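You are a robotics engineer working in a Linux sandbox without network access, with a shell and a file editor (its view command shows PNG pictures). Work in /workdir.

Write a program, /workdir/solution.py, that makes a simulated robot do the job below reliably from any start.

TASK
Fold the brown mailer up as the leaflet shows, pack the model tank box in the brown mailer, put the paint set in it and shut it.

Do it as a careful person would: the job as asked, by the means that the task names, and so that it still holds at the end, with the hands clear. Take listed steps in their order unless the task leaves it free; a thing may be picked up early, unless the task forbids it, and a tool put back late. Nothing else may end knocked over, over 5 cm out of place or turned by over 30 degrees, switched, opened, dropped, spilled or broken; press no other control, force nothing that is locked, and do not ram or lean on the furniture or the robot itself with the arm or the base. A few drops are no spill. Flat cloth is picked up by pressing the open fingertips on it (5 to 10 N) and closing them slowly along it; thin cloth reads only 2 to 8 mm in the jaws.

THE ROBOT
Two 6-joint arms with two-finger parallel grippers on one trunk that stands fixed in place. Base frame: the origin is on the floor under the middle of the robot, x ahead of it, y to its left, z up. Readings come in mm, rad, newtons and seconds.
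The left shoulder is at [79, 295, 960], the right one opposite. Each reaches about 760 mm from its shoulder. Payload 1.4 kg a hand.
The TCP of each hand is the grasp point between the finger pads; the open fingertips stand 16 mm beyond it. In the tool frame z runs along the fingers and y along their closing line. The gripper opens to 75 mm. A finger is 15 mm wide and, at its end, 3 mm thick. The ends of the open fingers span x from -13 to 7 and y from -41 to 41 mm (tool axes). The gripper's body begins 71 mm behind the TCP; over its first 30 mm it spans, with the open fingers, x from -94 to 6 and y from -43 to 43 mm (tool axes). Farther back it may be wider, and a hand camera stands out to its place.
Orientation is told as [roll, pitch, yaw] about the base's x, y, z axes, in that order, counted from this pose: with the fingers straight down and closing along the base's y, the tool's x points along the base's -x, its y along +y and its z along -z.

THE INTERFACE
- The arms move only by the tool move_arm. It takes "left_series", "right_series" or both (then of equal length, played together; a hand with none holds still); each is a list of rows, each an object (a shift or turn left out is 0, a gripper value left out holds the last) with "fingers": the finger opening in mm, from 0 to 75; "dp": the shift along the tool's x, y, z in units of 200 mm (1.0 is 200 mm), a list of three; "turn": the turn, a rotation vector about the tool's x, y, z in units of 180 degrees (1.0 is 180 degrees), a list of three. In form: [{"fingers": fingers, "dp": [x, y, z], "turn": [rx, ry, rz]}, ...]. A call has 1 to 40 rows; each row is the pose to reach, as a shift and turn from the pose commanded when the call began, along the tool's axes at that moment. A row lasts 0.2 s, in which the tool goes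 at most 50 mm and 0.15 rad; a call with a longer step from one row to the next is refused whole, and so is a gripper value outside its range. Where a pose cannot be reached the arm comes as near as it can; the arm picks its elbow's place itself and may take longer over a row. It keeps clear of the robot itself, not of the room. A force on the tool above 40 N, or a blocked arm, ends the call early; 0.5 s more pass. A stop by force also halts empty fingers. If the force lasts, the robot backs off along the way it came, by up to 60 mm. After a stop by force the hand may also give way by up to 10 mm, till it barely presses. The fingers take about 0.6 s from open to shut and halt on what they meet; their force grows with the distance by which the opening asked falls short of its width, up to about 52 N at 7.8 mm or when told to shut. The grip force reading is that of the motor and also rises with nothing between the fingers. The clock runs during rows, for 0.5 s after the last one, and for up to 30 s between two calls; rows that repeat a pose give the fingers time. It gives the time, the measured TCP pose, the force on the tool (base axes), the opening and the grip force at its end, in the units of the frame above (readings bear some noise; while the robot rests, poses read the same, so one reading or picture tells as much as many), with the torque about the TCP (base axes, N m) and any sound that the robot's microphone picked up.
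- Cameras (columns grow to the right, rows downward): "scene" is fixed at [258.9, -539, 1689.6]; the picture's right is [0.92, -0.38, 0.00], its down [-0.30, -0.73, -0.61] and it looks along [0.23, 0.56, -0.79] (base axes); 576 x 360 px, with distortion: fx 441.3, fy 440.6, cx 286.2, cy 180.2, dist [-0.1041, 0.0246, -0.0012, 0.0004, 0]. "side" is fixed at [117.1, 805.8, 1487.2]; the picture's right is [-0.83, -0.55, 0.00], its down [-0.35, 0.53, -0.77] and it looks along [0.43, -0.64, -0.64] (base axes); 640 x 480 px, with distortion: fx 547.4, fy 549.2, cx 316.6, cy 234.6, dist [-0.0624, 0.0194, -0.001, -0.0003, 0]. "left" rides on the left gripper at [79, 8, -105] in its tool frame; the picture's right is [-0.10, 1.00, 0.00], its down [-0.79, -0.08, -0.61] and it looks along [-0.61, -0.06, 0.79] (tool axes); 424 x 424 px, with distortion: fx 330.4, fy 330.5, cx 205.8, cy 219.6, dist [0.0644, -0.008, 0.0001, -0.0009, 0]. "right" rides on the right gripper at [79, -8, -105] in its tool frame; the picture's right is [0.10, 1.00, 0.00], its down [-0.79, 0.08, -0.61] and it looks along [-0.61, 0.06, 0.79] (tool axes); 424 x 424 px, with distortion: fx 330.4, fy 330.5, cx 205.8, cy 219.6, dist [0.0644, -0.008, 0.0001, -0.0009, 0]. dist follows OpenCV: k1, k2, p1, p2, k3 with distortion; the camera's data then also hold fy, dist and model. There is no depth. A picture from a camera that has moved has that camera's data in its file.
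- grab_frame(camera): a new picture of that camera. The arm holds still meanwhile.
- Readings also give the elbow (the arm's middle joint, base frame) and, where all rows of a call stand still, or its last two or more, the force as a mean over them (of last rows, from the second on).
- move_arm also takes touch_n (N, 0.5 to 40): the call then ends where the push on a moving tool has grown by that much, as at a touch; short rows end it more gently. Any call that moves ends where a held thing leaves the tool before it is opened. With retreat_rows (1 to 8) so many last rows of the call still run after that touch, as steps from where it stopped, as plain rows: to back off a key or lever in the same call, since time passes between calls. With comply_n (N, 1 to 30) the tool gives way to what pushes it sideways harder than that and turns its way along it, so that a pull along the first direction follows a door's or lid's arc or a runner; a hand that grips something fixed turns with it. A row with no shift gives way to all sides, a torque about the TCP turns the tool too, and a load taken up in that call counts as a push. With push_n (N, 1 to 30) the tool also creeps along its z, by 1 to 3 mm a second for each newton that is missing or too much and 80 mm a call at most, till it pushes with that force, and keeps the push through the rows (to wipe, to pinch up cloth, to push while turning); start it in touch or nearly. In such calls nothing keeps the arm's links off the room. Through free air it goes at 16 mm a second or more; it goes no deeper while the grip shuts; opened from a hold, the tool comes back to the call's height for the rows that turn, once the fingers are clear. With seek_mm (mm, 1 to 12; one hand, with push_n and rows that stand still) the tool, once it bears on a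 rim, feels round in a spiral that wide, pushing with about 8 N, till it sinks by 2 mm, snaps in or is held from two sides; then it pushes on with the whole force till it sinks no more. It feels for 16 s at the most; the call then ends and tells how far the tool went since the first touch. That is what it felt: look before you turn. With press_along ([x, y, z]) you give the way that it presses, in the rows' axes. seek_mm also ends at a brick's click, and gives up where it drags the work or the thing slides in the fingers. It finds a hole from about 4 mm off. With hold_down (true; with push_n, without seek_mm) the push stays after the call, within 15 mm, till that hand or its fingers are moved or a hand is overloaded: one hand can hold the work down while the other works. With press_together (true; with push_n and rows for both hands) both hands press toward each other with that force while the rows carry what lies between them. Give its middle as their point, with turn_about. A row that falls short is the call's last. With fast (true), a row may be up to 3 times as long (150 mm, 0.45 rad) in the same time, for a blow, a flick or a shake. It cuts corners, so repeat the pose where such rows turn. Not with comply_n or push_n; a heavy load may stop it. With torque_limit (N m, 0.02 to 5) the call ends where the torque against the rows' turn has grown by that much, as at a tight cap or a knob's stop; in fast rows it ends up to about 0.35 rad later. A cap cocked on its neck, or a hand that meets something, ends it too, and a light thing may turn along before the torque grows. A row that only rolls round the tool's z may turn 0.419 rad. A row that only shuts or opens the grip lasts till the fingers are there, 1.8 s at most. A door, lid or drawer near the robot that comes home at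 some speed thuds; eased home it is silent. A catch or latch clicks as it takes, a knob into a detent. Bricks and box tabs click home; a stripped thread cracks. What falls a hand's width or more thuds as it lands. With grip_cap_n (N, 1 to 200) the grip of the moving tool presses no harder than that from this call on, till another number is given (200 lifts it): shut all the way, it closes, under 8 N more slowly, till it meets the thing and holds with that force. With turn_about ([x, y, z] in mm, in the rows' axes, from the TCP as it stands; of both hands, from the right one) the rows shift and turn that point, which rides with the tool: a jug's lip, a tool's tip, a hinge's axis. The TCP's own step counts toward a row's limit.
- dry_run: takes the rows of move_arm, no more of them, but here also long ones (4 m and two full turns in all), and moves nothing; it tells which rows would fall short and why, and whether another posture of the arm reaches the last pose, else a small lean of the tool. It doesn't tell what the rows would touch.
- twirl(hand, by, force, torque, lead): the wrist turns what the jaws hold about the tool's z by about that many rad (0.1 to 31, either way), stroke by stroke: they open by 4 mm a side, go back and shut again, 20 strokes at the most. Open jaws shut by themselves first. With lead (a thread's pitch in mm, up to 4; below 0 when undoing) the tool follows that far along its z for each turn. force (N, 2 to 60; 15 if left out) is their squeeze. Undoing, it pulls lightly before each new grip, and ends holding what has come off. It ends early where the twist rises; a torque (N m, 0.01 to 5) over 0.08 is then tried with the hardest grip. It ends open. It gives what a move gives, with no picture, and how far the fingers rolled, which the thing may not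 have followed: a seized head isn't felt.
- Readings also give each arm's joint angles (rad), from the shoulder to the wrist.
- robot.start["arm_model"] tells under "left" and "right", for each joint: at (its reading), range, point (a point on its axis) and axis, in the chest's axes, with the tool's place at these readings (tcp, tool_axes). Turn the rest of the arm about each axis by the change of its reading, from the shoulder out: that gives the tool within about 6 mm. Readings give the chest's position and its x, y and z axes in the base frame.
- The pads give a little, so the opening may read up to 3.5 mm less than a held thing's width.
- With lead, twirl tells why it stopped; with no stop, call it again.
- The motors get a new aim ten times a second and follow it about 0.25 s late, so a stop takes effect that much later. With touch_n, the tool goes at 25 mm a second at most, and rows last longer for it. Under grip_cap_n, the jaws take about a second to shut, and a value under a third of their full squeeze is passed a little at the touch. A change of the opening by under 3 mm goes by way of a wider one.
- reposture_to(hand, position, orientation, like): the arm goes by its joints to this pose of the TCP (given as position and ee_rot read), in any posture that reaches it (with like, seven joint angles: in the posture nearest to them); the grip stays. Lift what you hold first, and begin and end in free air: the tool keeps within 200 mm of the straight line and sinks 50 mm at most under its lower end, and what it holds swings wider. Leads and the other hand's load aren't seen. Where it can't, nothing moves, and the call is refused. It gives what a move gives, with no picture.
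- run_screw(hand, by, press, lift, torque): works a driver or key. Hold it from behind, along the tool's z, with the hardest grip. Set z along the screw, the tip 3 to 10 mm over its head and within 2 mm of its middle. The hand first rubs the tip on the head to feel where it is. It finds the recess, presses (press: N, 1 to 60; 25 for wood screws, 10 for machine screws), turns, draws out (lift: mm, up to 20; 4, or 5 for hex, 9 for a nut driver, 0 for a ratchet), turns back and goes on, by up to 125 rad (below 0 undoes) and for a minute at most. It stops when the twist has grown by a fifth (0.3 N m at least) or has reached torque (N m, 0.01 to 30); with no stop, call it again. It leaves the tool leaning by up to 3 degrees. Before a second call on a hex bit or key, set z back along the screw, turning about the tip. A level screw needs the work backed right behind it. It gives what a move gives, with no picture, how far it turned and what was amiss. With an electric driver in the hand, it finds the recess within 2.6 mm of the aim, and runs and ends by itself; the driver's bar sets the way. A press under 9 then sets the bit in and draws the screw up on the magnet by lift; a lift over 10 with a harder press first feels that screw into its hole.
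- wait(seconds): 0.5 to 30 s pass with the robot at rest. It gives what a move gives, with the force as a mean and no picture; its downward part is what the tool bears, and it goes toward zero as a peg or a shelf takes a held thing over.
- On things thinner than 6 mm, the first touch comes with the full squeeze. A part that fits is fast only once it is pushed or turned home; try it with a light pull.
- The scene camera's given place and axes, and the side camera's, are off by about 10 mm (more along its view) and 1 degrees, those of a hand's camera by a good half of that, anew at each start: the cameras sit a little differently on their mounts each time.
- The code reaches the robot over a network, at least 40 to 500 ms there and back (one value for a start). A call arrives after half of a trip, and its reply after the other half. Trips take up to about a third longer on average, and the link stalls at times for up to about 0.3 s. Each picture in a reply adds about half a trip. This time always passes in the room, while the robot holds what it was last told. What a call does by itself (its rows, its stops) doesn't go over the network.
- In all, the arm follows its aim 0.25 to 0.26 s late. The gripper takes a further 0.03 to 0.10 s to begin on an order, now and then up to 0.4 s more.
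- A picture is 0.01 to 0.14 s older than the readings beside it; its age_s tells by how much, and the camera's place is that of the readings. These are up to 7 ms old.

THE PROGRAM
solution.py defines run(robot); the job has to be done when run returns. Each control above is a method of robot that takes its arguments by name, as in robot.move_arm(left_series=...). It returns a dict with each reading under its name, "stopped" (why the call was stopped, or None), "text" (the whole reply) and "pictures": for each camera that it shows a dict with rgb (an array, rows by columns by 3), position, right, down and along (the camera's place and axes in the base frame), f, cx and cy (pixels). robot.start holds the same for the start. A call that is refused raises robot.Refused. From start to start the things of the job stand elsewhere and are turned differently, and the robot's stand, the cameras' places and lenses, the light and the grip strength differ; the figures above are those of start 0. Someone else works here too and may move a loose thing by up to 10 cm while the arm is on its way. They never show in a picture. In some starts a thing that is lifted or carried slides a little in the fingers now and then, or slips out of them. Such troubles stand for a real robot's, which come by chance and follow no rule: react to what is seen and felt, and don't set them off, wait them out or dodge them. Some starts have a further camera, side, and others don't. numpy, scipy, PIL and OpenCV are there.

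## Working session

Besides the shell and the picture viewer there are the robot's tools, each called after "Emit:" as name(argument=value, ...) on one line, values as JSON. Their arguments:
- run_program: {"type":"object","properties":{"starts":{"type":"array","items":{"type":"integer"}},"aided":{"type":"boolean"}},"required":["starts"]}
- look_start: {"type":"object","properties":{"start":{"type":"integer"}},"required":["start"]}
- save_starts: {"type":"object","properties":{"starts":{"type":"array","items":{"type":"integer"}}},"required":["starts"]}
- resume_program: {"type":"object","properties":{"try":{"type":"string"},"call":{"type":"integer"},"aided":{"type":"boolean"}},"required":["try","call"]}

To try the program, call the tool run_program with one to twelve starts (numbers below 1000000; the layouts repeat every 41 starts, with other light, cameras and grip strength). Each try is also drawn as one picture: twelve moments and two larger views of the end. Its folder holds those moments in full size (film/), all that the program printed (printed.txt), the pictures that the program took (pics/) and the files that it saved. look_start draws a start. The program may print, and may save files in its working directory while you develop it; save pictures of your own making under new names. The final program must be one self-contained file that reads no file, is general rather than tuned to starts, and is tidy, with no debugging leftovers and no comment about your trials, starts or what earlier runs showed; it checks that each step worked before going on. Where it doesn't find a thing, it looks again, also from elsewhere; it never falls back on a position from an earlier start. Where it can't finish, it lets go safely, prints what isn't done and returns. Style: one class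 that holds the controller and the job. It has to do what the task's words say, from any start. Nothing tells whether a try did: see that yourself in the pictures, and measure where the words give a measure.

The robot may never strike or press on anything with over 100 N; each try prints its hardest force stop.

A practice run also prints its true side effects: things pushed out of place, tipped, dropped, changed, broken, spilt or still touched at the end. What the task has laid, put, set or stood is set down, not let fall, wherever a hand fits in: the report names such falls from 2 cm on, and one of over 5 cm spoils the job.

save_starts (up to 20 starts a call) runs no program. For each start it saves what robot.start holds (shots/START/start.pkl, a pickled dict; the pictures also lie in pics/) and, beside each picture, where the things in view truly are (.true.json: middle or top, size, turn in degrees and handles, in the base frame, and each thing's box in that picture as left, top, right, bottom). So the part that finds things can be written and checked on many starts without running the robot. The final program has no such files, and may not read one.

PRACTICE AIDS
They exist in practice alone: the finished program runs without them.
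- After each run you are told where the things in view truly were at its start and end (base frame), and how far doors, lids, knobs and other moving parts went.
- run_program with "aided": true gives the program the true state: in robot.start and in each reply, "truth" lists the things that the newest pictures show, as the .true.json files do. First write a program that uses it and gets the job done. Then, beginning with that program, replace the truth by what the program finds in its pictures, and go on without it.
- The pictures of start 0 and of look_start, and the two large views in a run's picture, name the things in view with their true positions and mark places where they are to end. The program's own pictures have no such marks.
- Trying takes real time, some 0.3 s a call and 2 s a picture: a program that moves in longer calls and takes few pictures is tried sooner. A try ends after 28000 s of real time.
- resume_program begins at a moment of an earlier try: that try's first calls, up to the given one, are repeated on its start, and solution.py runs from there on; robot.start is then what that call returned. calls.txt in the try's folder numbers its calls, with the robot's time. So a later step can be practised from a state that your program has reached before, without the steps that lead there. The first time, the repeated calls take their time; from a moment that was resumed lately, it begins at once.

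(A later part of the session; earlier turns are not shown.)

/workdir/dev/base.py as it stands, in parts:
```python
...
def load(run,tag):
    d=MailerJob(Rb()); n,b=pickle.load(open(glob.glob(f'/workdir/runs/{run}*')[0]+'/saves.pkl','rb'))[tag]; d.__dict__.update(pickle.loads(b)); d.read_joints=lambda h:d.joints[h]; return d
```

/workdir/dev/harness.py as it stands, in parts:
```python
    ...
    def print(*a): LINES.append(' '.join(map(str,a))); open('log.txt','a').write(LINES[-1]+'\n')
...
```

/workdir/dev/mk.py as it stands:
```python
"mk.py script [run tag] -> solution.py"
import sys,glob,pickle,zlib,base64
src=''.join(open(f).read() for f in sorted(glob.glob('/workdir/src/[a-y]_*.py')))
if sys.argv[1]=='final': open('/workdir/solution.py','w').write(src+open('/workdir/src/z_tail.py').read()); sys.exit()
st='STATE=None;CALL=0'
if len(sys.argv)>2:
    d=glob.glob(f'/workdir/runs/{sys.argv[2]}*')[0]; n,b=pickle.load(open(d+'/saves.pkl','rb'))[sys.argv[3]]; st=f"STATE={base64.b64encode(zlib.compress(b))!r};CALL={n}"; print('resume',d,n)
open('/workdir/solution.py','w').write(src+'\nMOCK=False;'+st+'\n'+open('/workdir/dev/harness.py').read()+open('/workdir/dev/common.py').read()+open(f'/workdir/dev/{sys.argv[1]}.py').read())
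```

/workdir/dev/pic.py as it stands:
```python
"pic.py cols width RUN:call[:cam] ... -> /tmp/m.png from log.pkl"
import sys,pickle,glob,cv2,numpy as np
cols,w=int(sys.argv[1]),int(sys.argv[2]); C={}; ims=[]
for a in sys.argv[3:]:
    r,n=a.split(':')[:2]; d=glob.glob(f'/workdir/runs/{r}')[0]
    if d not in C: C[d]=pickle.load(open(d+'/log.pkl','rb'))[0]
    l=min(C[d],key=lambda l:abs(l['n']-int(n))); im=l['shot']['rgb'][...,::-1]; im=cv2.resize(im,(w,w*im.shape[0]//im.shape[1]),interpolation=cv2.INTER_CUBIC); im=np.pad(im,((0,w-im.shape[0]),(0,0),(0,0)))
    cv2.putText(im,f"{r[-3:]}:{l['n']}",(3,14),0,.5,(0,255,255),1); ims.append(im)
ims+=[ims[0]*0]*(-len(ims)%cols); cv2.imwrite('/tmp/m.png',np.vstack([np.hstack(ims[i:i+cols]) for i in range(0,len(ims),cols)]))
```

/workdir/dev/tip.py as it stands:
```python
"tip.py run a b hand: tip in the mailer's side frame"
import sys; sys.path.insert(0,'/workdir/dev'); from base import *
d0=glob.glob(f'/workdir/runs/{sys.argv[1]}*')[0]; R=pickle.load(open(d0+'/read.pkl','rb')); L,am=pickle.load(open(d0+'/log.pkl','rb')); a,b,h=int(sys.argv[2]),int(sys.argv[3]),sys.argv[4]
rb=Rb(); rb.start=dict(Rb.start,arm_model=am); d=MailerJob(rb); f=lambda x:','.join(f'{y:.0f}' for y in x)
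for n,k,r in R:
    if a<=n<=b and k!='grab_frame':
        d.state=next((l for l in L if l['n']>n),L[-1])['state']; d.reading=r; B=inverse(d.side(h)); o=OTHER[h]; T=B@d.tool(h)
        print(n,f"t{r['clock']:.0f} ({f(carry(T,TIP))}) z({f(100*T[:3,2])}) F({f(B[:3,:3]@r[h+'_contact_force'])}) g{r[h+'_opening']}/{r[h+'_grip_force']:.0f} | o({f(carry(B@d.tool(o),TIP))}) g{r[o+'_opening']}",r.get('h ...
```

Emit:
resume_program(try="078_start169", call=272, aided=true)

```text
start 169: the program ran to its end; ended at 596 s after 45 calls; force stops 0; side effects: none; picture: runs/079_start169/film.png
truly, at the start (base frame, mm): brown mailer middle [470.0, -118.0, 751.0], turned -70.0 degrees; model tank box middle [468.0, 260.0, 760.0], turned -98.0 degrees; brown mailer inside top [474.0, -116.0, 753.0], turned -70.0 degrees; paint set middle [662.0, -249.0, 758.0], turned 88.0 degrees; brown mailer left inner wall middle [407.0, 57.0, 751.0], turned to -0.0 degrees (shut 90.0, open 0.0); brown mailer left wall top middle [418.0, 26.0, 751.0], turned to -0.0 degrees (shut 90.0, open 0.0); brown mailer left front ear middle [358.0, -44.0, 751.0], turned to -0.0 degrees (shut 90.0, open 0.0); brown mailer left outer wall middle [430.0, -6.0, 751.0], turned to -0.0 degrees (shut 90.0, open 0.0); brown mailer left back ear middle [510.0, 11.0, 751.0], turned to 0.0 degrees (shut 90.0, open 0.0); brown mailer front wall middle [393.0, -145.0, 751.0], turned to 0.0 degrees (shut 90.0, open 0.0); brown mailer left lid wing middle [589.0, 31.0, 751.0], turned to 0.0 degrees (shut 90.0, open 0.0); brown mailer back wall middle [548.0, -90.0, 751.0], turned to -0.0 degrees (shut 90.0, open 0.0); brown mailer right front ear middle [431.0, -246.0, 751.0], turned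 to -0.0 degrees (shut 90.0, open 0.0); brown mailer lid middle [623.0, -62.0, 751.0], turned to -0.0 degrees (shut 90.0, open 0.0); brown mailer right inner wall middle [533.0, -292.0, 751.0], turned to -0.0 degrees (shut 90.0, open 0.0); mailer leaflet middle [674.0, 294.0, 883.0], turned -86.0 degrees
truly, at the end (base frame, mm): brown mailer middle [402.0, -100.0, 751.0], turned -58.0 degrees; model tank box middle [402.0, -100.0, 763.0], turned 122.0 degrees; brown mailer inside top [406.0, -98.0, 753.0], turned -58.0 degrees; paint set middle [657.0, -267.0, 758.0], turned 101.0 degrees; brown mailer right front ear middle [421.0, -189.0, 782.0], turned to 89.4 degrees (shut 90.0, open 0.0); brown mailer right wall top middle [447.0, -173.0, 813.0], turned to 85.8 degrees (shut 90.0, open 0.0); brown mailer front wall middle [357.0, -129.0, 782.0], turned to 85.9 degrees (shut 90.0, open 0.0); brown mailer right outer wall middle [449.0, -176.0, 782.0], turned to 89.5 degrees (shut 90.0, open 0.0); brown mailer right inner wall middle [445.0, -170.0, 783.0], turned to 93.5 degrees (shut 90.0, open 0.0); brown mailer right lid wing middle [511.0, -150.0, 862.0], turned to 1.8 degrees (shut 90.0, open 0.0); brown mailer right back ear middle [475.0, -156.0, 783.0], turned to 89.5 degrees (shut 90.0, open 0.0); brown mailer tuck flap middle [469.0, -59.0, 937.0], turned to -0.2 degrees (shut 90.0, open 0.0); brown mailer lid middle [459.0, -66.0, 861.0], turned to -1.3 degrees (shut 90.0, open 0.0); brown mailer left front ear middle [331.0, -44.0, 782.0], turned to 89.4 degrees (shut 90.0, open 0.0); brown mailer left wall top middle [358.0, -28.0, 813.0], turned to 86.6 degrees (shut 90.0, open 0.0); brown mailer left lid wing middle [407.0, 19.0, 862.0], turned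 to 1.0 degrees (shut 90.0, open 0.0)
truly, parts that move: brown mailer left inner wall turns from 90 (shut) to 0 (open) degrees: -0 at the start, -0 to 111.9 on the way, 92.7 at the end; brown mailer left wall top turns from 90 (shut) to 0 (open) degrees: -0 at the start, -0.4 to 93.7 on the way, 86.6 at the end; brown mailer left front ear turns from 90 (shut) to 0 (open) degrees: -0 at the start, -1.1 to 166.9 on the way, 89.4 at the end; brown mailer left outer wall turns from 90 (shut) to 0 (open) degrees: -0 at the start, -0 to 90.4 on the way, 89.5 at the end; brown mailer left back ear turns from 90 (shut) to 0 (open) degrees: 0 at the start, -33 to 172 on the way, 89.5 at the end; brown mailer front wall turns from 90 (shut) to 0 (open) degrees: 0 at the start, 0 to 129.9 on the way, 85.9 at the end; brown mailer left lid wing turns from 90 (shut) to 0 (open) degrees: 0 at the start, 0 to 1.3 on the way, 1 at the end; brown mailer back wall turns from 90 (shut) to 0 (open) degrees: -0 at the start, -0.2 to 151 on the way, 82.8 at the end
[311] lies_inside l model r3.6 at [ 398. -121.] e[  8. -19.   0.] 1 tilt0 troubles 0
```

```bash
cd /workdir; sed -n '/== pack the model/,$p' runs/078_start164/log.txt | cut -c1-230; head -20 runs/078_start164/log.txt | cut -c1-200
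```

```text
== pack the model tank box 265
[282 t518] pack l q77
[284] find_thing l model r1.0 at [389. 384.] e[-10.   1.   0.] 2 tilt0
Could not pack the model tank box yet: the left hand came down on the model tank box
  in pack:1754 pick:1389 l(329,254,19) m(-3,2,14) F(2,-5,21) g74.7/0 r(168,-231,178) m(1,0,4) F(-0,0,-1) g75.0/0
[293 t530]   truth front=90 lbe=90 lo=90 lt=88 rfe=89 rbe=89 ro=90 rt=85 ri=94 rw=2 x=382 y=-36 yaw=-55
[302 t544] script l q76
[306] lies_inside l model rinf
[323 t575] pack l q76
[325] find_thing l model r6.2 at [434. 425.] e[-8. -6.  0.] -7 tilt0
[327] find_thing l model r1.0 at [430. 435.] e[-11.   5.   0.] 2 tilt0
[337] in hand [ 0.5  0.  -0.8] -1.0 model r0.4 at [429. 434.] e[-11.   4.  -2.] 1 tilt1
[339] in hand [ 0.9  0.  -0.5] -1.0 model r0.3 at [382. -29.] e[ 0. -1. -2.] 2 tilt1
[347 t611] pack l q74
[349] lies_inside l model r1.9 at [381. -25.] e[3. 1. 0.] -0 tilt0
== pack the paint set 349
[365 t640] pack r q71 e(5,2,1)
[367] find_thing r paint r1.0 at [753. -49.] e[ 4. 14.  0.] 2 tilt0
  pull paint [ 565. -141.]
Could not pack the paint set yet: the right hand finds no clear way
  in pack:1743 find_thing:1296 view:1278 travel:464 route:459 l(177,-284,170) m(-2,0,-4) F(0,0,1) g74.8/0 r(-92,206,43) m(2,-3,-5) F(-1,-1,-1) g19.4/0
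[377 t667]   truth back=83 lfe=89 lbe=90 lo=90 lt=88 li=92 rbe=90 ri=94 rw=2 x=387 y=-35 yaw=-133
[387 t686] script r q69 e(3,4,2)
[406 t714] pack r q69 e(5,2,1)
[408] find_thing r paint r0.5 at [671. -86.] e[ 5. 11.  0.] 2 tilt0
  pull paint [ 579. -132.]
Could not pack the paint set yet: the right hand finds no clear way
  in pack:1750 pull_thing:1926 pull_thing:1345 rake_thing:1368 travel:464 route:459 l(185,-285,170) m(-2,-0,-5) F(-0,-1,0) g74.8/0 r(-47,189,113) m(-1,-1,-2) F(-0,-0,2) g74.9/0
[410 t720]   truth back=83 lfe=89 lbe=90 lo=90 lt=88 li=92 rbe=90 rt=85 rw=2 x=381 y=-41 yaw=-133
[418 t734] script r q69 e(3,3,1)
[436 t761] pack r q69 e(5,1,1)
[438] find_thing r paint r0.5 at [673. -86.] e[ 7. 10.  0.] 2 tilt0
  pull paint [ 580. -133.]
Could not pack the paint set yet: the right hand finds no clear way
  in pack:1750 pull_thing:1926 pull_thing:1345 rake_thing:1368 travel:464 route:459 l(185,-283,170) m(-2,-0,-5) F(0,0,1) g74.8/0 r(-53,198,115) m(-0,-1,0) F(3,-2,0) g75.1/0
[440 t767]   truth back=83 lfe=89 lbe=90 lo=90 lt=88 li=92 rbe=90 rt=85 rw=2 x=380 y=-39 yaw=-133
[448 t782] script r q71 e(3,3,2)
[467 t809] pack r q70 e(4,2,2)
[469] find_thing r paint r0.5 at [674. -86.] e[ 8. 10.  0.] 2 tilt0
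  pull paint [ 580. -133.]
Could not pack the paint set yet: the right hand finds no clear way
  in pack:1750 pull_thing:1926 pull_thing:1345 rake_thing:1368 travel:464 route:459 l(187,-280,169) m(-2,0,-5) F(-0,-0,-0) g74.8/0 r(-52,201,116) m(-0,-1,1) F(1,-1,0) g75.0/0
[471 t815]   truth back=83 lfe=89 lbe=90 lo=90 lt=88 li=92 rbe=89 rt=85 rw=2 x=380 y=-38 yaw=-133
Not done: pack the paint set; fold the left wing; fold the right wing; shut the lid.
[477 t827] end front=90 back=83 lfe=89 lt=88 rfe=89 rbe=89 ro=90 rt=85 ri=94 rw=2 x=380 y=-38 yaw=-133
== find the mailer 0
  search [445. -50.]
edge 257.5 box [445. -50.] -123.0 bias [ -6. -13.]
[20 t23] survey s q42 e(8,25,1)
[20 t23] survey s q62 e(8,23,1)
edge 277.5 box [452.8 -27.3] -123.0 bias [1.8 9.7]
== make room 21
== lay the blank out 21
[32 t49] lay_out r q-27 e(-18,-8,9)
[32 t49] lay_out r q62
[42 t66] lay_out r q65
== raise the front wall 43
[53 t81] raise_fron r q53 front=10
  TXT 57 stopped in row 2 (right hand): the force on the tool passed its limit at 40 N (the readings are from after the stop); the commanded pose is now the measured one
[62 t94] raise_fron r q51 e(-3,3,2) front=23
  reposture 64
[65 t97] raise_fron r q64 e(-1,2,2) front=22
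[84 t128] raise_fron r q70 front=66
== raise the back wall 85
[99 t147] raise_back r q62
```

```bash
cd /workdir; cat runs/078_start193/log.txt | cut -c1-230 | head -60; echo; sed -n '/== fold the left wing/,$p' runs/078_start202/log.txt | cut -c1-260
```

```text
== find the mailer 0
  search [515.  30.]
edge 317.5 box [515.  30.] 66.0 bias [13. -8.]
[13 t17] calibrate l q46 e(-24,7,-1)
[14 t17] calibrate r q47 e(-23,6,-0)
[20 t25] survey s q43 e(-23,6,-0)
[20 t25] survey s q44 e(-23,6,-0)
edge 322.5 box [492.   36.1] 67.0 bias [-10.   -1.9]
== make room 21
== lay the blank out 21
[31 t50] lay_out l q68
[42 t70] lay_out l q58
[53 t89] lay_out l q-28 e(-8,9,-19)
[53 t89] lay_out l q52
  TXT 60 stopped in row 5 (left hand): the arm was blocked (hand on something outside); the commanded pose is now the measured one
  TXT 61 stopped in row 6 (left hand): the arm was blocked (hand on something outside); the commanded pose is now the measured one
Could not lay the blank out yet: a move was cut short: stopped in row 6 (left hand): the arm was blocked (hand on something outside); the commanded pose is now the measured one
  in lay_out:1619 drag:960 l(113,128,11) m(0,0,0) F(-0,-0,2) g29.5/0 r(0,-123,7) m(0,0,0) F(-0,-1,0) g30.3/0
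[63 t106]   truth lbe=-34 x=353 y=-18 yaw=-28
  reposture 71
  reposture 73
[75 t122] script l q-36 e(44,-10,26) lbe=0/-32
[75 t122] script l q53 lbe=-0/-32
Could not lay the blank out yet: the left hand found nothing to press on
  in lay_out:1619 drag:957 land:1928 land:273 l(135,80,-15) m(28,4,-16) F(0,-1,2) g30.0/0 r(107,-76,26) m(0,0,-1) F(-2,-2,0) g29.6/0
[81 t130]   truth lbe=-35 x=354 y=-19 yaw=-27
[91 t145] script l q45 lbe=-0/-34
Could not lay the blank out yet: the left hand found nothing to press on
  in lay_out:1619 drag:957 land:1928 land:273 l(133,80,-14) m(26,4,-15) F(-0,-0,2) g30.6/0 r(105,-77,29) m(-2,-1,1) F(-3,-2,0) g29.9/0
[97 t153]   truth lbe=-35 x=357 y=-20 yaw=-26
[107 t168] script l q42 lbe=-0/-34
Could not lay the blank out yet: the left hand found nothing to press on
  in lay_out:1619 drag:957 land:1928 land:273 l(134,82,-15) m(27,7,-17) F(-1,-0,0) g30.2/0 r(107,-75,26) m(0,1,-1) F(-2,-2,1) g29.8/0
[113 t176]   truth lbe=-35 x=363 y=-21 yaw=-24
Not done: lay the blank out; raise the front wall; raise the back wall; close the right side; close the left side; pack the model tank box; pack the paint set; fold the left wing; fold the right wing; shut the lid.
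[121 t189] end lbe=-34 x=366 y=-23 yaw=-23

== fold the left wing 454
  reposture 469
[470 t827] close_wing l q69 e(2,-3,-3)
[472 t829] close_wing l q67 e(1,-1,-3) lid=3/-0 lw=3
[481 t848] close_wing l q59 e(2,-5,-2) lid=-2 lw=87
[486 t856] close_wing l q65 e(1,-6,-2)
== fold the right wing 486
[501 t877] close_wing r q50 e(-2,3,-2) lw=85/92
[503 t879] close_wing r q57 e(2,6,-2) lid=1 rw=3
[511 t897] close_wing r q35 e(2,4,-1) lid=-2 lw=98/92 rw=24
[511 t897] close_wing r q50 e(2,5,-2) lid=-2 lw=101/92 rw=90
[516 t905] close_wing r q57 e(-1,4,-2) lw=82/92
== shut the lid 516
[519 t911] shut l q52 e(-1,-3,-2) rw=84/92
  land hold_side rise-0 l(78,-35,68) m(-1,-1,-1) F(-0,1,10) g20.2/0 [119.  26. -76.]
[525 t921] shut r q66 e(2,6,-2) lid=-2 tuck=2/-0
[536 t940] shut r q64 e(5,4,-3) lid=1 tuck=49
[543 t954] shut_lid:1525.4 r(2,2,142) m(2,2,1) F(-1,0,2) g61.8/0 front=90 back=91 lid=31 tuck=79 lfe=89 lbe=90 lo=90 lt=87 li=92 lw=92 rt=82 rw=92 x=374 y=4 yaw=-97
[545 t956] shut_lid:1526.1 l(23,80,54) m(0,1,0) F(1,-4,1) g25.8/0 
[547 t958] shut_lid:1527.1 l(24,71,54) m(0,1,0) F(-0,3,-1) g25.8/0 
  TXT 548 stopped in row 10 (right hand): the held thing left the tool; the commanded pose is now the measured one
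[550 t962] shut_lid:1530.5 r(14,-30,79) m(14,-17,-16) F(3,-3,3) g34.1/1 l(24,74,54) m(1,4,1) F(1,3,1) g25.9/0 lid=77 tuck=71 rfe=90 x=386 y=-3 yaw=-88
[552 t964] shut_lid:1532.1 r(15,-24,69) m(15,-5,-8) F(5,-6,10) g34.6/0 lid=83 x=395 y=-1 yaw=-85
[554 t966] shut_lid:1537.3 r(10,-40,67) m(9,-2,-7) F(3,-2,2) g54.5/0 l(28,75,55) m(4,5,2) F(1,6,-0) g26.1/0 lid=86 tuck=49 x=390
[556 t968] shut_lid:1538.2 r(9,-43,68) m(9,0,4) F(2,-1,18) g62.3/0 l(26,78,51) m(3,-2,-2) F(-0,-3,1) g26.1/0 tuck=34
[558 t970] shut_lid:1539.2 l(134,74,50) m(0,-5,-3) F(-1,-2,-0) g26.1/0 r(4,-38,115) m(3,5,1) F(0,1,-1) g62.6/0 lid=56 tuck=41 x=392 y=3
  reposture 560
[561 t974] shut r q38 e(1,11,-3) front=77/91 lid=55 tuck=82/41
[561 t974] shut r q27 e(1,19,-2) front=77/91 lid=59/52 tuck=85/41
  search [385. 120.]
[565 t980] shut r q-43 e(-15,100,14) lid=87/52 tuck=93/41
[565 t980] shut r q-15 e(-40,92,28) front=81/91 back=99/91 lid=75/52 tuck=106/41
  search [385.  85.]
[569 t984] shut r q-25 e(-34,102,28) lid=83/52 tuck=96/41
[569 t984] shut r q-15 e(-41,99,36) back=97/91 lid=69/52 tuck=110/41
Could not shut the lid yet: the mailer is not to be seen
  in shut:1787 look:1254 l(-24,93,50) m(4,-3,-3) F(0,-1,0) g26.1/0 r(167,-40,222) m(2,-0,-3) F(-0,-2,-1) g74.6/0
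[571 t984]   truth front=91 back=91 lid=52 tuck=41 lo=90 lt=87 lw=91 ro=90 rt=82 ri=97 rw=92 x=392 y=3 yaw=-86
  reposture 578
[581 t1004] script r q-28 e(-35,105,28) lid=83/52 tuck=95/41
[581 t1004] script r q-8 e(-44,96,39) lid=70/52 tuck=107/41
  search [380.   0.]
[585 t1010] script r q43 e(4,9,-5) lid=91/52 tuck=89/41
[592 t1024] shut r q-12 e(-15,-74,-2) lid=34/52 tuck=54/41
[592 t1024] shut r q79 e(4,2,-2) lid=52 tuck=43
Could not shut the lid yet: the tuck did not go in
  in shut:1790 l(193,-171,175) m(1,-3,1) F(-1,3,1) g75.0/0 r(250,2,225) m(1,-1,-0) F(-1,1,1) g74.8/0
[594 t1024]   truth front=91 back=91 lid=52 tuck=41 lo=90 lt=87 lw=91 ro=90 rt=82 ri=97 rw=92 x=407 y=88 yaw=-102
[602 t1037] script r q80 e(7,2,-3) lid=51 tuck=42
[606 t1044] shut l q64 e(4,-7,-2) front=78/91
  land hold_side rise0 l(82,-33,68) m(1,1,-1) F(-1,-2,8) g20.2/0 [  98.   62. -110.]
[614 t1056] shut r q79 e(7,2,-3) tuck=42 lw=87/95
[619 t1065] shut_lid:1525.4 r(7,-18,92) m(6,5,-9) F(5,-4,0) g61.9/0 lid=66 tuck=51 x=424 y=84
[621 t1067] shut_lid:1526.1 l(28,82,52) m(4,2,-1) F(2,5,-2) g26.0/0 lt=86 li=94 x=407 y=44 yaw=-125
[623 t1069] shut_lid:1527.1 l(28,73,51) m(4,3,-2) F(1,5,-1) g26.0/0 x=405 y=42
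[625 t1072] shut_lid:1530.5 r(15,-16,76) m(14,-3,-19) F(-5,1,-0) g34.8/0 l(27,63,50) m(3,-7,-4) F(2,1,-1) g26.0/0 lid=81 x=413 y=26 yaw=-129
[627 t1074] shut_lid:1532.1 r(12,-18,64) m(11,1,-14) F(0,-0,3) g34.8/0 lid=86 tuck=54 x=415 y=24
[629 t1076] shut_lid:1537.3 r(6,-39,69) m(5,-2,-6) F(4,-1,3) g53.8/0 l(25,67,51) m(2,-4,-3) F(0,-0,-0) g26.0/0 tuck=48 x=412 y=28 yaw=-127
[631 t1078] shut_lid:1538.2 r(5,-42,68) m(5,1,4) F(2,-1,20) g61.7/0 l(26,79,53) m(2,-0,-1) F(-1,-3,-0) g26.0/0 lid=87 tuck=29
[633 t1081] shut_lid:1539.2 l(133,79,55) m(-0,-1,1) F(-1,-4,1) g26.0/0 r(-1,-41,117) m(-1,2,3) F(-1,0,-0) g61.9/0 lid=59 tuck=40
[635 t1083] shut r q-22 e(10,86,22) lid=86/53 tuck=90/41
[635 t1083] shut r q-13 e(22,79,33) lid=80/53 tuck=99/41
  search [425.  20.]
[639 t1088] shut r q68 e(12,1,-3) lid=54 tuck=41
Could not shut the lid yet: the tuck did not go in
  in shut:1790 l(191,-42,55) m(-0,-0,2) F(-2,-2,-0) g26.0/0 r(165,-44,225) m(0,0,0) F(-2,-0,1) g75.0/0
[641 t1088]   truth front=91 back=91 lid=53 tuck=41 lo=90 lt=85 lw=91 ro=90 rt=82 ri=97 rw=91 x=416 y=28 yaw=-129
[651 t1105] script r q69 e(7,-2,-3) lid=52 tuck=43
[655 t1114] shut l q14 e(-2,-6,-3)
[655 t1114] shut l q14 e(-2,-6,-3)
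  search [425.  25.]
[659 t1118] shut l q85 e(3,-4,-3)
  land hold_side rise2 l(82,-34,68) m(1,-0,-3) F(3,3,11) g19.6/1 [  58.   86. -116.]
[665 t1128] shut r q70 e(8,-3,-3) tuck=43
Could not shut the lid yet: the left hand cannot reach [582.  62. 814.]
  in shut:1786 shut_lid:1520 travel:464 route:418 reach:229 l(77,-39,96) m(-1,-1,-0) F(-0,-1,0) g19.6/0 r(167,-36,227) m(-3,1,2) F(-2,1,2) g75.0/0
[668 t1131]   truth front=91 back=91 lid=53 tuck=41 lo=90 lt=85 li=94 lw=91 ro=90 rt=82 ri=97 rw=91 x=416 y=28 yaw=-129
Not done: shut the lid.
[676 t1145] end front=91 back=91 lid=43 tuck=41 lo=90 lt=85 li=94 lw=91 ro=90 rt=82 ri=97 rw=91 x=415 y=29 yaw=-128
```

```bash
cd /workdir; for r in 169 177 178 182 185 187 190 200 202 203; do echo "-- $r"; sed -n '/== shut the lid/,$p' runs/078_start$r/log.txt | grep -E "shut r|1525|1527|1530|1532|1537|TXT|Could" | head -9 | sed 's/ front=.. / /; s/ l[fb]e=[0-9]*//g; s/ r[fb]e=[0-9]*//g; s/ [lr][oti]=[0-9]*//g; s/shut_lid://' | cut -c1-190; done
```

```text
-- 169
[446 t817] shut r q63 lid=2 tuck=1
[455 t836] shut r q61 lid=1 tuck=36/47
[465 t855] shut r q66 lid=-7 tuck=56
[472 t870] 1525.4 r(1,6,144) m(1,6,3) F(0,3,5) g61.8/0 back=91 lid=26 tuck=89 lw=91 rw=91 x=397 y=-96 yaw=-101
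[476 t873] 1527.1 l(24,75,54) m(1,5,0) F(-2,8,-2) g26.0/0 
[478 t876] 1530.5 r(4,-15,92) m(4,-2,-2) F(-1,1,2) g25.2/4 l(25,68,52) m(1,-2,-2) F(-0,5,-1) g26.2/0 lid=57 tuck=146
[480 t878] 1532.1 r(5,-19,74) m(4,-1,-4) F(1,-3,4) g34.5/3 lid=71 tuck=136
[482 t881] 1537.3 r(1,-35,73) m(0,2,-2) F(0,1,3) g54.2/1 l(25,69,52) m(2,-1,-1) F(-0,-1,-1) g26.4/0 lid=77 tuck=100 x=392
[488 t888] shut r q88 lid=81 tuck=95/99
-- 177
[592 t978] shut r q64 e(4,4,-1) lid=1 tuck=0
[603 t997] shut r q66 e(2,4,-0) lid=2 tuck=48
[610 t1011] 1525.4 r(2,5,143) m(2,5,2) F(-1,1,3) g62.1/0 back=91 lid=27 tuck=83 lw=91 rw=91 x=387 y=-89 yaw=-103
[614 t1014] 1527.1 l(25,75,54) m(1,5,0) F(-1,6,-0) g26.4/0 
[616 t1017] 1530.5 r(6,-14,91) m(5,-1,-3) F(-2,2,2) g32.9/3 l(24,70,52) m(1,-0,-2) F(0,2,-0) g26.4/0 lid=56 tuck=131 x=390 y=-91 yaw=-100
[618 t1019] 1532.1 r(6,-18,74) m(6,1,-4) F(1,-1,5) g37.8/3 lid=68 tuck=128
[620 t1021] 1537.3 r(3,-35,72) m(3,2,-3) F(3,-2,2) g54.5/1 l(25,69,51) m(2,-2,-2) F(-0,-0,-1) g26.2/0 lid=77 tuck=100 x=384 y=-89
[626 t1028] shut r q74 lid=89 tuck=90
[632 t1038] shut r q71 lid=83/91 tuck=93/88
-- 178
[468 t912] shut r q75 e(2,4,-2) lid=-1 tuck=1
[477 t932] shut r q79 e(4,3,-2) lid=1 tuck=51
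[482 t946] 1525.4 r(2,5,142) m(1,5,1) F(-2,3,3) g62.0/0 back=91 lid=26 tuck=89 lw=92 rw=93 x=394 y=-6 yaw=-98
[486 t950] 1527.1 l(25,76,53) m(1,6,-0) F(0,5,-1) g26.1/0 
[488 t953] 1530.5 r(5,-16,93) m(5,-2,-2) F(-1,-1,4) g33.1/3 l(25,70,52) m(2,0,-2) F(1,4,0) g26.0/0 lid=55 tuck=133
[490 t956] 1532.1 r(6,-18,75) m(6,1,-3) F(3,-2,4) g33.9/3 lid=68 tuck=137
[492 t958] 1537.3 r(1,-34,74) m(1,4,-1) F(3,-2,3) g54.9/1 l(26,70,53) m(2,-0,-1) F(-0,0,-0) g26.2/0 lid=75 tuck=102 x=391 yaw=-96
[498 t966] shut r q88 e(1,-5,-2) lid=81 tuck=95
[504 t977] shut r q85 e(0,-7,-2) lid=84/89 tuck=93
-- 182
[467 t838] shut r q63 e(2,6,1) lid=-2 tuck=1
[478 t857] shut r q64 e(3,5,-0) lid=-2 tuck=50
[483 t870] 1525.4 r(3,5,142) m(2,5,1) F(-0,1,3) g61.6/0 back=91 lid=27 tuck=86 lw=92 rw=91 x=384 y=-24 yaw=-100
[487 t873] 1527.1 l(24,73,54) m(1,3,0) F(1,4,-3) g25.8/0 
[489 t876] 1530.5 r(4,-19,88) m(4,-5,-6) F(-4,1,2) g31.9/3 l(23,68,53) m(0,-2,-1) F(-1,4,-1) g25.5/0 lid=59 tuck=131
[491 t878] 1532.1 r(5,-19,74) m(4,-1,-4) F(1,-2,4) g33.4/4 lid=70 tuck=135
[493 t880] 1537.3 r(2,-36,71) m(1,2,-3) F(2,-1,3) g54.4/1 l(24,67,52) m(1,-3,-1) F(1,-1,-1) g25.8/0 lid=77 tuck=100 x=382
[499 t887] shut r q86 lid=89 tuck=88
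[505 t898] shut r q81 e(1,-4,0) lid=83/91 tuck=94/88
-- 185
[482 t902] shut r q73 e(3,7,0) lid=-2 tuck=-0
[491 t920] shut r q67 e(4,4,-1) lid=-4 tuck=51
[498 t936] 1525.4 r(2,6,143) m(2,6,2) F(-1,2,3) g62.1/0 back=91 lid=26 tuck=88 lw=92 rw=92 x=377 y=-18 yaw=-100
[502 t939] 1527.1 l(25,73,52) m(1,3,-1) F(-0,4,-2) g25.6/0 
[504 t942] 1530.5 r(5,-16,91) m(4,-3,-3) F(-2,1,2) g33.3/3 l(25,68,52) m(2,-2,-2) F(1,3,0) g25.6/0 lid=57 tuck=134
[506 t945] 1532.1 r(6,-17,75) m(5,1,-3) F(-0,-2,3) g33.4/3 lid=70 tuck=139
[508 t948] 1537.3 r(1,-36,72) m(0,2,-2) F(3,-2,2) g53.7/0 l(25,69,51) m(2,-2,-3) F(0,2,1) g25.5/0 lid=77 tuck=100 x=372
[514 t955] shut r q89 e(4,2,0) lid=82 tuck=96/98
[520 t966] shut r q88 e(2,-4,0) lid=83/89 tuck=93
-- 187
[437 t813] shut r q69 e(1,6,1) lid=-0 tuck=2/-1
[448 t834] shut r q67 e(1,5,2) lid=-0 tuck=49
[453 t846] 1525.4 r(1,7,144) m(1,7,3) F(-1,2,4) g61.9/0 back=91 lid=26 tuck=87 lw=91 rw=92 x=381 y=-107 yaw=-103
[457 t850] 1527.1 l(24,76,53) m(1,6,-0) F(-0,5,-1) g25.9/0 
[459 t854] 1530.5 r(4,-15,91) m(3,-2,-3) F(-1,2,2) g32.1/3 l(24,71,52) m(1,1,-1) F(-0,5,1) g25.9/0 lid=57 tuck=133 y=-109 yaw=-101
[461 t856] 1532.1 r(4,-15,76) m(4,3,-1) F(2,-1,4) g33.7/4 lid=66 tuck=138
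[463 t858] 1537.3 r(2,-32,72) m(1,5,-2) F(1,-1,3) g53.9/1 l(25,69,51) m(2,-1,-3) F(1,0,-1) g26.2/0 lid=76 tuck=101 x=378
[469 t866] shut r q90 lid=80 tuck=99
[475 t877] shut r q86 lid=85/89 tuck=94/90
-- 190
[445 t788] shut r q75 e(2,9,2) lid=-2 tuck=0
[455 t806] shut r q74 e(2,6,1) lid=0 tuck=51
[460 t819] 1525.4 r(1,9,146) m(0,8,5) F(-1,2,4) g61.9/0 back=91 lid=19 tuck=90 lw=92 rw=92 x=382 y=-18 yaw=-100
[464 t822] 1527.1 l(24,77,56) m(1,7,2) F(-0,6,-1) g25.3/0 
[466 t825] 1530.5 r(3,-13,99) m(2,1,5) F(-1,0,4) g34.3/2 l(24,67,53) m(1,-3,-1) F(0,3,-0) g25.3/0 lid=47 tuck=132 x=380 yaw=-98
[468 t827] 1532.1 r(2,-14,82) m(1,4,4) F(1,-2,4) g35.2/2 lid=60 tuck=137
[470 t829] 1537.3 r(-0,-34,78) m(-1,4,3) F(2,-1,3) g54.0/0 l(26,69,53) m(2,-1,-1) F(0,1,-0) g25.5/0 lid=71 tuck=104 x=376
[476 t836] shut r q91 lid=79 tuck=95/98
[482 t847] shut r q88 lid=84/88 tuck=91
-- 200
[481 t968] shut r q72 e(4,3,-2) lid=1 tuck=1
[492 t989] shut r q75 e(3,4,-2) lid=-2 tuck=50
[499 t1005] 1525.4 r(1,7,143) m(1,7,3) F(-0,2,4) g62.0/0 back=91 lid=25 tuck=88 lw=100 rw=93 x=381 y=-85 yaw=-100
[503 t1010] 1527.1 l(22,77,53) m(-1,7,-0) F(-1,6,-1) g25.5/0 
[505 t1013] 1530.5 r(5,-20,88) m(5,-7,-6) F(-2,1,4) g42.2/11 l(22,70,51) m(-1,0,-2) F(-1,5,-0) g25.6/0 lid=59 tuck=116 x=384 yaw=-98
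[507 t1016] 1532.1 r(1,-18,83) m(1,0,6) F(5,-6,10) g41.0/9 lid=62 x=392 y=-83
[509 t1018] 1532.1 r(1,-18,82) m(0,-0,4) F(3,-5,12) g41.0/9 
[511 t1021] 1537.3 r(-6,-21,84) m(-7,16,10) F(3,-2,6) g54.5/1 l(26,78,52) m(3,8,-1) F(0,9,-2) g25.1/0 tuck=101 lw=95
[517 t1029] shut r q87 e(-2,-8,-1) lid=85/91 tuck=91/88
-- 202
[525 t921] shut r q66 e(2,6,-2) lid=-2 tuck=2/-0
[536 t940] shut r q64 e(5,4,-3) lid=1 tuck=49
[543 t954] 1525.4 r(2,2,142) m(2,2,1) F(-1,0,2) g61.8/0 back=91 lid=31 tuck=79 lw=92 rw=92 x=374 y=4 yaw=-97
[547 t958] 1527.1 l(24,71,54) m(0,1,0) F(-0,3,-1) g25.8/0 
  TXT 548 stopped in row 10 (right hand): the held thing left the tool; the commanded pose is now the measured one
[550 t962] 1530.5 r(14,-30,79) m(14,-17,-16) F(3,-3,3) g34.1/1 l(24,74,54) m(1,4,1) F(1,3,1) g25.9/0 lid=77 tuck=71 x=386 y=-3 yaw=-88
[552 t964] 1532.1 r(15,-24,69) m(15,-5,-8) F(5,-6,10) g34.6/0 lid=83 x=395 y=-1 yaw=-85
[554 t966] 1537.3 r(10,-40,67) m(9,-2,-7) F(3,-2,2) g54.5/0 l(28,75,55) m(4,5,2) F(1,6,-0) g26.1/0 lid=86 tuck=49 x=390
[561 t974] shut r q38 e(1,11,-3) front=77/91 lid=55 tuck=82/41
-- 203
[473 t951] shut r q74 e(1,6,-0) lid=0 tuck=0
[482 t970] shut r q70 lid=-0 tuck=51
[487 t984] 1525.4 r(1,4,142) m(1,4,1) F(-2,2,4) g62.1/0 back=91 lid=29 tuck=86 lw=92 rw=93 y=-11 yaw=-99
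[491 t989] 1527.1 l(23,75,55) m(0,5,1) F(0,6,1) g25.8/0 
[493 t992] 1530.5 r(6,-16,90) m(5,-3,-4) F(-2,-0,3) g32.2/3 l(24,72,54) m(1,2,1) F(1,3,0) g25.8/0 lid=59 tuck=135 yaw=-97
[495 t994] 1532.1 r(6,-16,76) m(5,2,-2) F(1,-2,6) g33.1/3 lid=70 tuck=132
[497 t997] 1537.3 r(1,-34,72) m(0,4,-2) F(0,-0,2) g54.4/1 l(25,70,53) m(2,-0,-1) F(0,3,-0) g25.9/0 lid=78 tuck=100 x=382
[503 t1005] shut r q89 lid=81 tuck=95/98
[509 t1018] shut r q87 e(1,-5,-1) lid=84/89 tuck=92
```

```bash
cd /workdir; python dev/pic.py 4 380 '078*202:536' '078*202:543' '078*202:550' '078*202:552' '078*169:465' '078*169:472' '078*169:478' '078*169:480'
```

```text
(no output)
```

View /tmp/m.png

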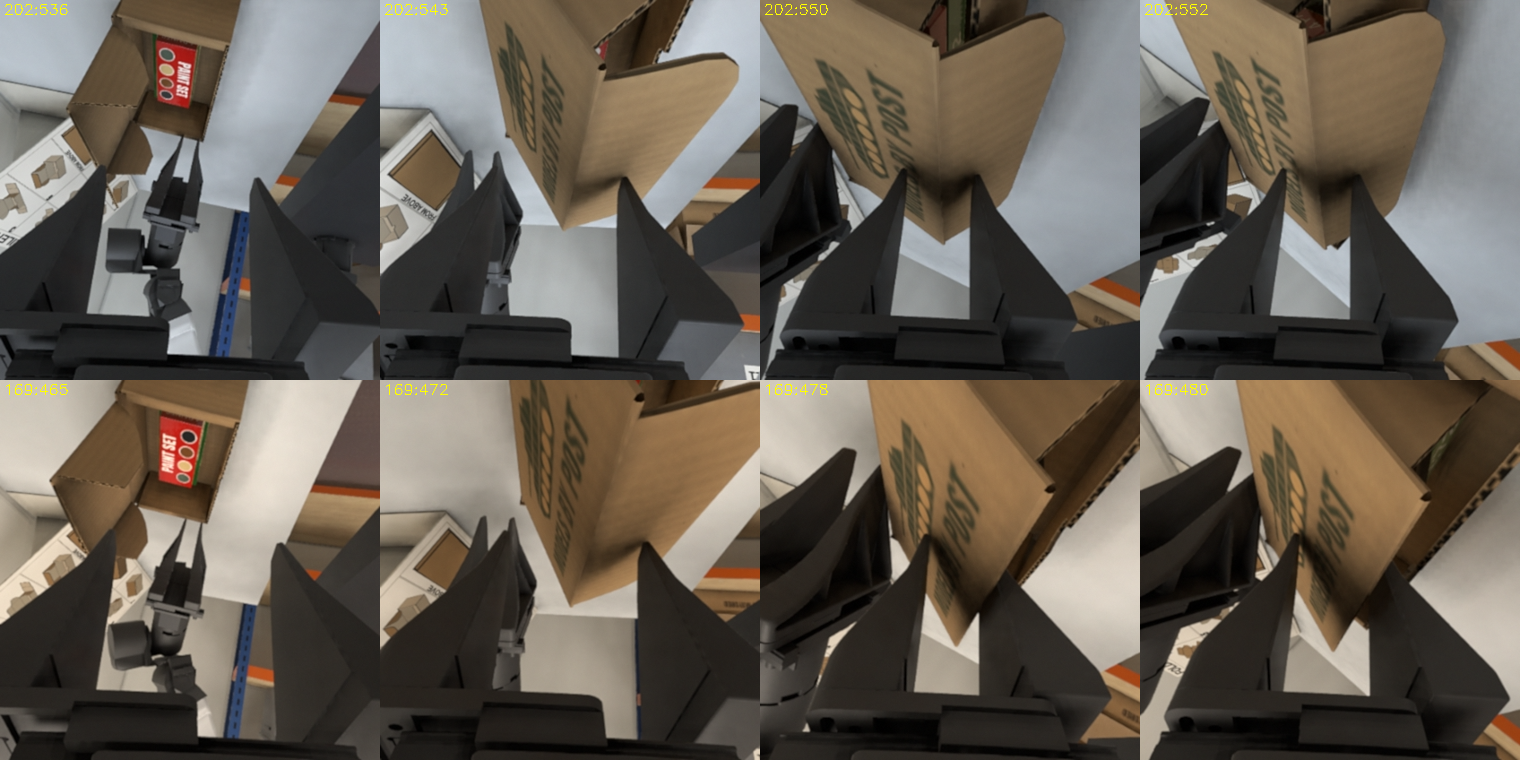

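```bash
cd /workdir; for r in 177 203; do grep -n -B4 -A3 "^Could" runs/078_start$r/log.txt | cut -c1-210; echo; done; grep -c "TXT.*40 N" runs/078_*/log.txt | tr '\n' ' '; python - <<'E'
import json,glob
for k in range(41):
    T={}
    for f in glob.glob(f'/workdir/shots/{k}/*.true.json')+glob.glob(f'/workdir/shots/{k}/pics/*.true.json'):
        j=json.load(open(f)); j=j if isinstance(j,list) else j.get('things',j.get('truth'))
        for t in j: T[t['name']]=t
    g=lambda n:(f"({T[n]['centre'][0]:.0f},{T[n]['centre'][1]:.0f},{T[n]['yaw']:.0f})" if n in T else '-')
    print(k,g('brown mailer'),'tank',g('model tank box'),'paint',g('paint set'),'leaf',g('mailer leaflet'))
E
cat dev/all.py dev/go.sh; cat /tmp/cfg* 2>/dev/null | head
```

```text
15-[65 t99] raise_fron r q20 front=29/18
16-[65 t99] raise_fron r q-16 e(-33,-0,5) front=86/18
17-[67 t102] raise_fron r q51 front=18
18-[69 t104] raise_fron r q49 front=18
19:Could not raise the front wall yet: the right hand missed the front wall
20-  in raise_front:1638 swing_front:1012 check_grip:933 l(45,8,7) m(4,4,-2) F(2,1,10) g61.7/0 r(32,-45,45) m(-1,13,11) F(2,1,3) g6.1/22
21-[84 t125]   truth front=66 x=420 y=-85 yaw=-78
22-[94 t141] script r q57 front=39
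--
50-[325] in hand [-0.3  0.  -4.8] 1.0 model r0.4 at [522. 225.] e[-0. -2. -4.] -0 tilt1
51-[327] in hand [-0.4  0.  -4.8] 2.0 model r0.6 at [420. -93.] e[ 3. -1. -1.] -0 tilt1
52-[335 t600] pack l q73
53-[337] lies_inside l model r7.2 at [ 436. -110.] e[ 20. -22.   0.] -4 tilt0
54:Could not pack the model tank box yet: the model tank box does not lie in the mailer
55-  in pack:1758 l(177,58,149) m(1,1,-0) F(0,-0,1) g74.6/0 r(98,-218,177) m(1,0,3) F(-0,-0,0) g75.0/0
56-[339 t603]   truth front=87 back=83 lfe=89 lbe=89 lo=90 lt=88 li=92 rfe=89 rt=86 x=416 y=-91 yaw=-54
57-[347 t614] script l q74
--
65-[378] find_thing l model rinf
66-[380] find_thing l model rinf
67-[382] find_thing l model r7.9 at [ 475. -165.] e[ 56. -79.  -2.] 13 tilt0
68-[384] find_thing l model r5.6 at [ 460. -140.] e[ 42. -54.  -2.] -6 tilt0
69:Could not pack the model tank box yet: the model tank box is not to be seen
70-  in pack:1743 find_thing:1303 l(196,61,113) m(2,-0,-2) F(3,-0,0) g74.7/0 r(104,-219,178) m(1,1,3) F(0,-0,-0) g75.0/0
71-[386 t661]   truth front=89 back=83 lbe=90 lo=90 lt=88 li=92 rfe=89 ro=90 rt=86 ri=93 x=418 y=-90 yaw=-56
72-[394 t673] script l q70
--
74-== pack the paint set 398
75-[417 t707] take_front l q72
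76-[434 t732] pack r q52
77-[436] find_thing r paint r0.4 at [ 653. -257.] e[ 3. -0.  0.] -0 tilt0
78:Could not pack the paint set yet: the right hand missed the paint set
79-  in pack:1754 pick:1395 l(139,-389,174) m(0,-2,-1) F(2,1,0) g74.4/0 r(-80,269,6) m(1,-2,-1) F(1,-1,-0) g35.0/0
80-[448 t752]   truth front=90 back=83 lo=90 lt=88 rbe=90 ro=90 rt=86 ri=93 rw=2 x=419 y=-92 yaw=-142
81-[457 t766] script r q53

32-  TXT 207 heard: click
33-  TXT 207 stopped in row 7 (right hand): the force on the tool passed its limit at 40 N (the readings are from after the stop); the commanded pose is now the measured one
34-  reposture 213
35-[214 t449] close_side r q62 ro=88 rt=82 ri=96
36:Could not close the right side yet: the right hand found nothing to press on
37-  in close_side:1718 seat_side:1204 land:1928 land:273 l(235,-55,174) m(-2,5,-0) F(-1,-0,-1) g75.1/0 r(102,-42,16) m(18,-34,-44) F(-1,1,3) g0.0/44
38-[225 t465]   truth front=83 back=86 rfe=90 rbe=89 ro=90 rt=83 ri=96 rw=2 x=387 y=39 yaw=-86
39-[234 t480] script r q80 front=83 back=85 rfe=99/90 rbe=99/89 ro=88 rt=80/83 ri=95

runs/078_start164/log.txt:1 runs/078_start169/log.txt:0 runs/078_start177/log.txt:0 runs/078_start178/log.txt:1 runs/078_start182/log.txt:0 runs/078_start185/log.txt:0 runs/078_start187/log.txt:0 runs/078_start190/log.txt:1 runs/078_start193/log.txt:0 runs/078_start200/log.txt:1 runs/078_start202/log.txt:0 runs/078_start203/log.txt:1 0 (451,-37,-124) tank (397,373,-110) paint (744,-78,180) leaf (661,434,-89)
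1 (441,35,-84) tank (449,315,-140) paint (556,-229,-12) leaf -
2 (356,-88,-91) tank (424,237,-168) paint (584,-287,-34) leaf -
3 (349,-78,-59) tank (423,310,-158) paint (614,-260,-13) leaf -
4 (454,-48,-87) tank (373,231,65) paint (659,-290,70) leaf (621,332,-93)
5 (470,-118,-70) tank (468,260,-98) paint (662,-249,88) leaf -
6 (359,-21,-83) tank (369,354,-59) paint (631,-86,-169) leaf -
7 (444,130,-117) tank (403,473,-8) paint (569,-124,-10) leaf -
8 (349,1,-99) tank (409,294,-100) paint (493,-244,148) leaf -
9 (456,76,-101) tank (555,393,-166) paint (767,-129,140) leaf -
10 (328,-25,-118) tank (384,339,44) paint (599,-282,-118) leaf -
11 (391,108,-103) tank (483,381,-79) paint (536,-116,102) leaf -
12 (363,-13,-88) tank (434,338,78) paint (593,-220,4) leaf (665,378,-86)
13 (471,-92,-74) tank (521,225,-25) paint (644,-257,29) leaf -
14 (458,8,-67) tank (633,314,-71) paint (773,-122,55) leaf -
15 (352,-45,-82) tank (354,335,98) paint (644,-171,157) leaf -
16 (387,73,-100) tank (291,315,15) paint (561,-141,175) leaf (605,436,-91)
17 (345,-36,-87) tank (398,228,156) paint (651,-258,27) leaf (635,336,-87)
18 (483,-31,14) tank (381,296,-120) paint (682,-157,89) leaf -
19 (419,-96,-88) tank (452,211,92) paint (593,-261,10) leaf -
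20 (353,33,-95) tank (427,425,-105) paint (647,-105,141) leaf -
21 (466,30,14) tank (483,345,-40) paint (528,-206,119) leaf -
22 (470,-41,-77) tank (453,366,20) paint (648,-216,38) leaf -
23 (367,-165,-83) tank (512,138,85) paint (607,-278,28) leaf (683,263,-87)
24 (417,3,-70) tank (519,394,-165) paint (603,-148,140) leaf -
25 (330,101,-98) tank (378,413,142) paint (457,-197,173) leaf (645,435,-90)
26 (336,17,-71) tank (270,345,-109) paint (478,-173,-99) leaf (580,418,-97)
27 (312,-88,-83) tank (442,224,-57) paint (496,-279,17) leaf (631,339,-89)
28 (321,99,-81) tank (403,352,-113) paint (583,-114,66) leaf -
29 (502,38,67) tank (522,400,42) paint (778,-221,106) leaf -
30 (289,29,-111) tank (376,435,-77) paint (573,-122,-64) leaf (625,371,-85)
31 (452,117,-95) tank (474,398,135) paint (605,-96,8) leaf -
32 (367,-10,-92) tank (440,268,-35) paint (568,-231,-57) leaf -
33 (305,57,-99) tank (446,275,-77) paint (481,-174,-151) leaf -
34 (411,-54,-78) tank (521,312,136) paint (679,-205,-18) leaf -
35 (354,-37,-105) tank (408,240,-61) paint (419,-288,33) leaf -
36 (421,-121,-85) tank (446,348,60) paint (650,-277,6) leaf -
37 (462,-80,-56) tank (450,283,-81) paint (669,-209,-153) leaf -
38 (396,11,150) tank (373,271,12) paint (514,-253,-61) leaf -
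39 (486,66,-101) tank (392,362,78) paint (750,-150,178) leaf -
40 (379,-60,-82) tank (448,194,-66) paint (546,-227,-6) leaf (625,312,-86)
"mock on many layouts"
import pickle,sys,subprocess,os,re,collections,numpy as np
from concurrent.futures import ThreadPoolExecutor
L=pickle.load(open('/workdir/dev/lay.pkl','rb')); R=pickle.load(open('/workdir/dev/edges.pkl','rb'))
def go(k):
    M,_,T,P=L[k]; f=lambda t:(*t['centre'][:2],t['yaw']); e=min((180,230,280,330),key=lambda x:abs(x+4-R[k][0]))
    o=subprocess.run(['python','/workdir/dev/mock.py'],env=dict(os.environ,CFG=str((*f(M),e,f(T),f(P))),OMP_NUM_THREADS='1',OPENBLAS_NUM_THREADS='1'),capture_output=True,text=True); o=o.stdout+o.stderr; open(f'/tmp/mock{k}.txt','w').write(o); W={}
    for l in o.split('\n'):
        if re.search('Could|While|Not done|Error|  in ',l): W.setdefault(l[:110],'')
        if l.startswith(('pick','pull_thing')): l=re.sub('room-[23] ','',l)
        for m in re.findall(r'room-\d+|room[0-7] |ARM-\d+|ARM\d |J.:[0-3] ',l): W[l.split(':')[0]+' '+l.split()[1]+' '+re.sub(r'-?\d+ ?$','',m)]=re.search(r'-?\d+ ?$',m)[0].strip()
    return f"{k} ({M['centre'][0]:.0f},{M['centre'][1]:.0f},{M['yaw']:.0f}) e{e} pulls{o.count('  pull ')} "+'; '.join(a+b for a,b in W.items())[:420]
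for s in ThreadPoolExecutor(2).map(go,[int(k) for k in sys.argv[1:]] or range(41)): print(s,flush=True)
cd /workdir; python dev/mk.py "$@" && python dev/mock.py 2>&1| cut -c1-130 | grep -E "Could|While|Not done|packed and|pull [mp]|  in |Error|File|cannot|room-|room1?[0-9] |ARM-|ARM1?[0-9] |J.:[0-9] |BODY [a-z]*:-"
```

```bash
cd /workdir; sed -n '/== pack the model/,/== fold the left/p' runs/078_start203/log.txt | cut -c1-200; python dev/tip.py 078_start203 340 352 left; python dev/pic.py 4 380 '078*177:337' '078*169:312' '078*187:304' '078*203:350' '078*203:352' '078*200:327' '078*169:377' '078*177:327'
```

```text
== pack the model tank box 308
  reposture 326
[327 t669] pack l q65 tilt1
[329] find_thing l model r0.4 at [402. 450.] e[-0.  2.  0.] -1 tilt0
[339] in hand [2.9 0.  3.6] -0.0 model r1.6 at [400. 446.] e[-2. -1.  3.] -1 tilt1
[341] in hand [4.3 0.  3. ] -1.0 model r2.7 at [385.  67.] e[2. 1. 3.] -1 tilt1
  reposture 349
[350 t714] pack l q55 tilt5
[352] lies_inside l model r1.3 at [402.  43.] e[5. 1. 0.] -1 tilt0
== pack the paint set 352
[368 t750] pack r q69
[370] find_thing r paint r0.8 at [ 735. -156.] e[-3. -3.  0.] 0 tilt0
  pull paint [ 617. -156.]
[380] find_thing r paint r0.3 at [ 640. -175.] e[-1. -1.  0.] 0 tilt0
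[388] in hand [ 0.3 -0.  -4.5] -6.0 paint r1.3 at [ 637. -177.] e[ 2. -1. -4.] 0 tilt1
[390] in hand [ 3.9  0.  -3.4] -7.0 paint r2.6 at [384.  56.] e[-1. -2. -1.] 0 tilt4
[398 t815] pack r q71
[400] lies_inside r paint r1.1 at [389.  65.] e[3. 2. 0.] 0 tilt0
== fold the left wing 400
340 t699 (-5,1,82) z(-34,-1,-94) F(-2,-0,0) g52.7/17 | o(-187,-326,176) g74.9 
342 t700 (-6,1,75) z(-35,-0,-94) F(-3,-1,0) g52.7/17 | o(-187,-326,176) g74.9 
343 t701 (-8,1,75) z(-36,0,-93) F(6,-1,-1) g52.7/18 | o(-187,-326,176) g74.9 
344 t702 (-8,2,76) z(-35,-0,-94) F(4,-1,-2) g52.7/18 | o(-187,-326,176) g74.9 
345 t706 (-6,1,9) z(-36,-1,-93) F(0,0,8) g52.7/18 | o(-187,-326,176) g74.9 
346 t707 (-6,-1,6) z(-35,-1,-94) F(1,-1,6) g62.9/0 | o(-187,-326,176) g74.9 
347 t710 (-8,2,80) z(-36,-1,-93) F(0,0,-2) g62.9/0 | o(-187,-326,176) g74.9 
348 t713 (86,63,127) z(-24,19,-95) F(3,-0,6) g75.1/0 | o(-187,-326,176) g74.9 
349 t714 (86,62,127) z(-24,19,-95) F(3,0,5) g75.1/0 | o(-187,-326,176) g74.9 
351 t718 (46,-8,151) z(-9,10,-99) F(-0,0,-0) g75.0/0 | o(-193,-303,176) g74.9 
```

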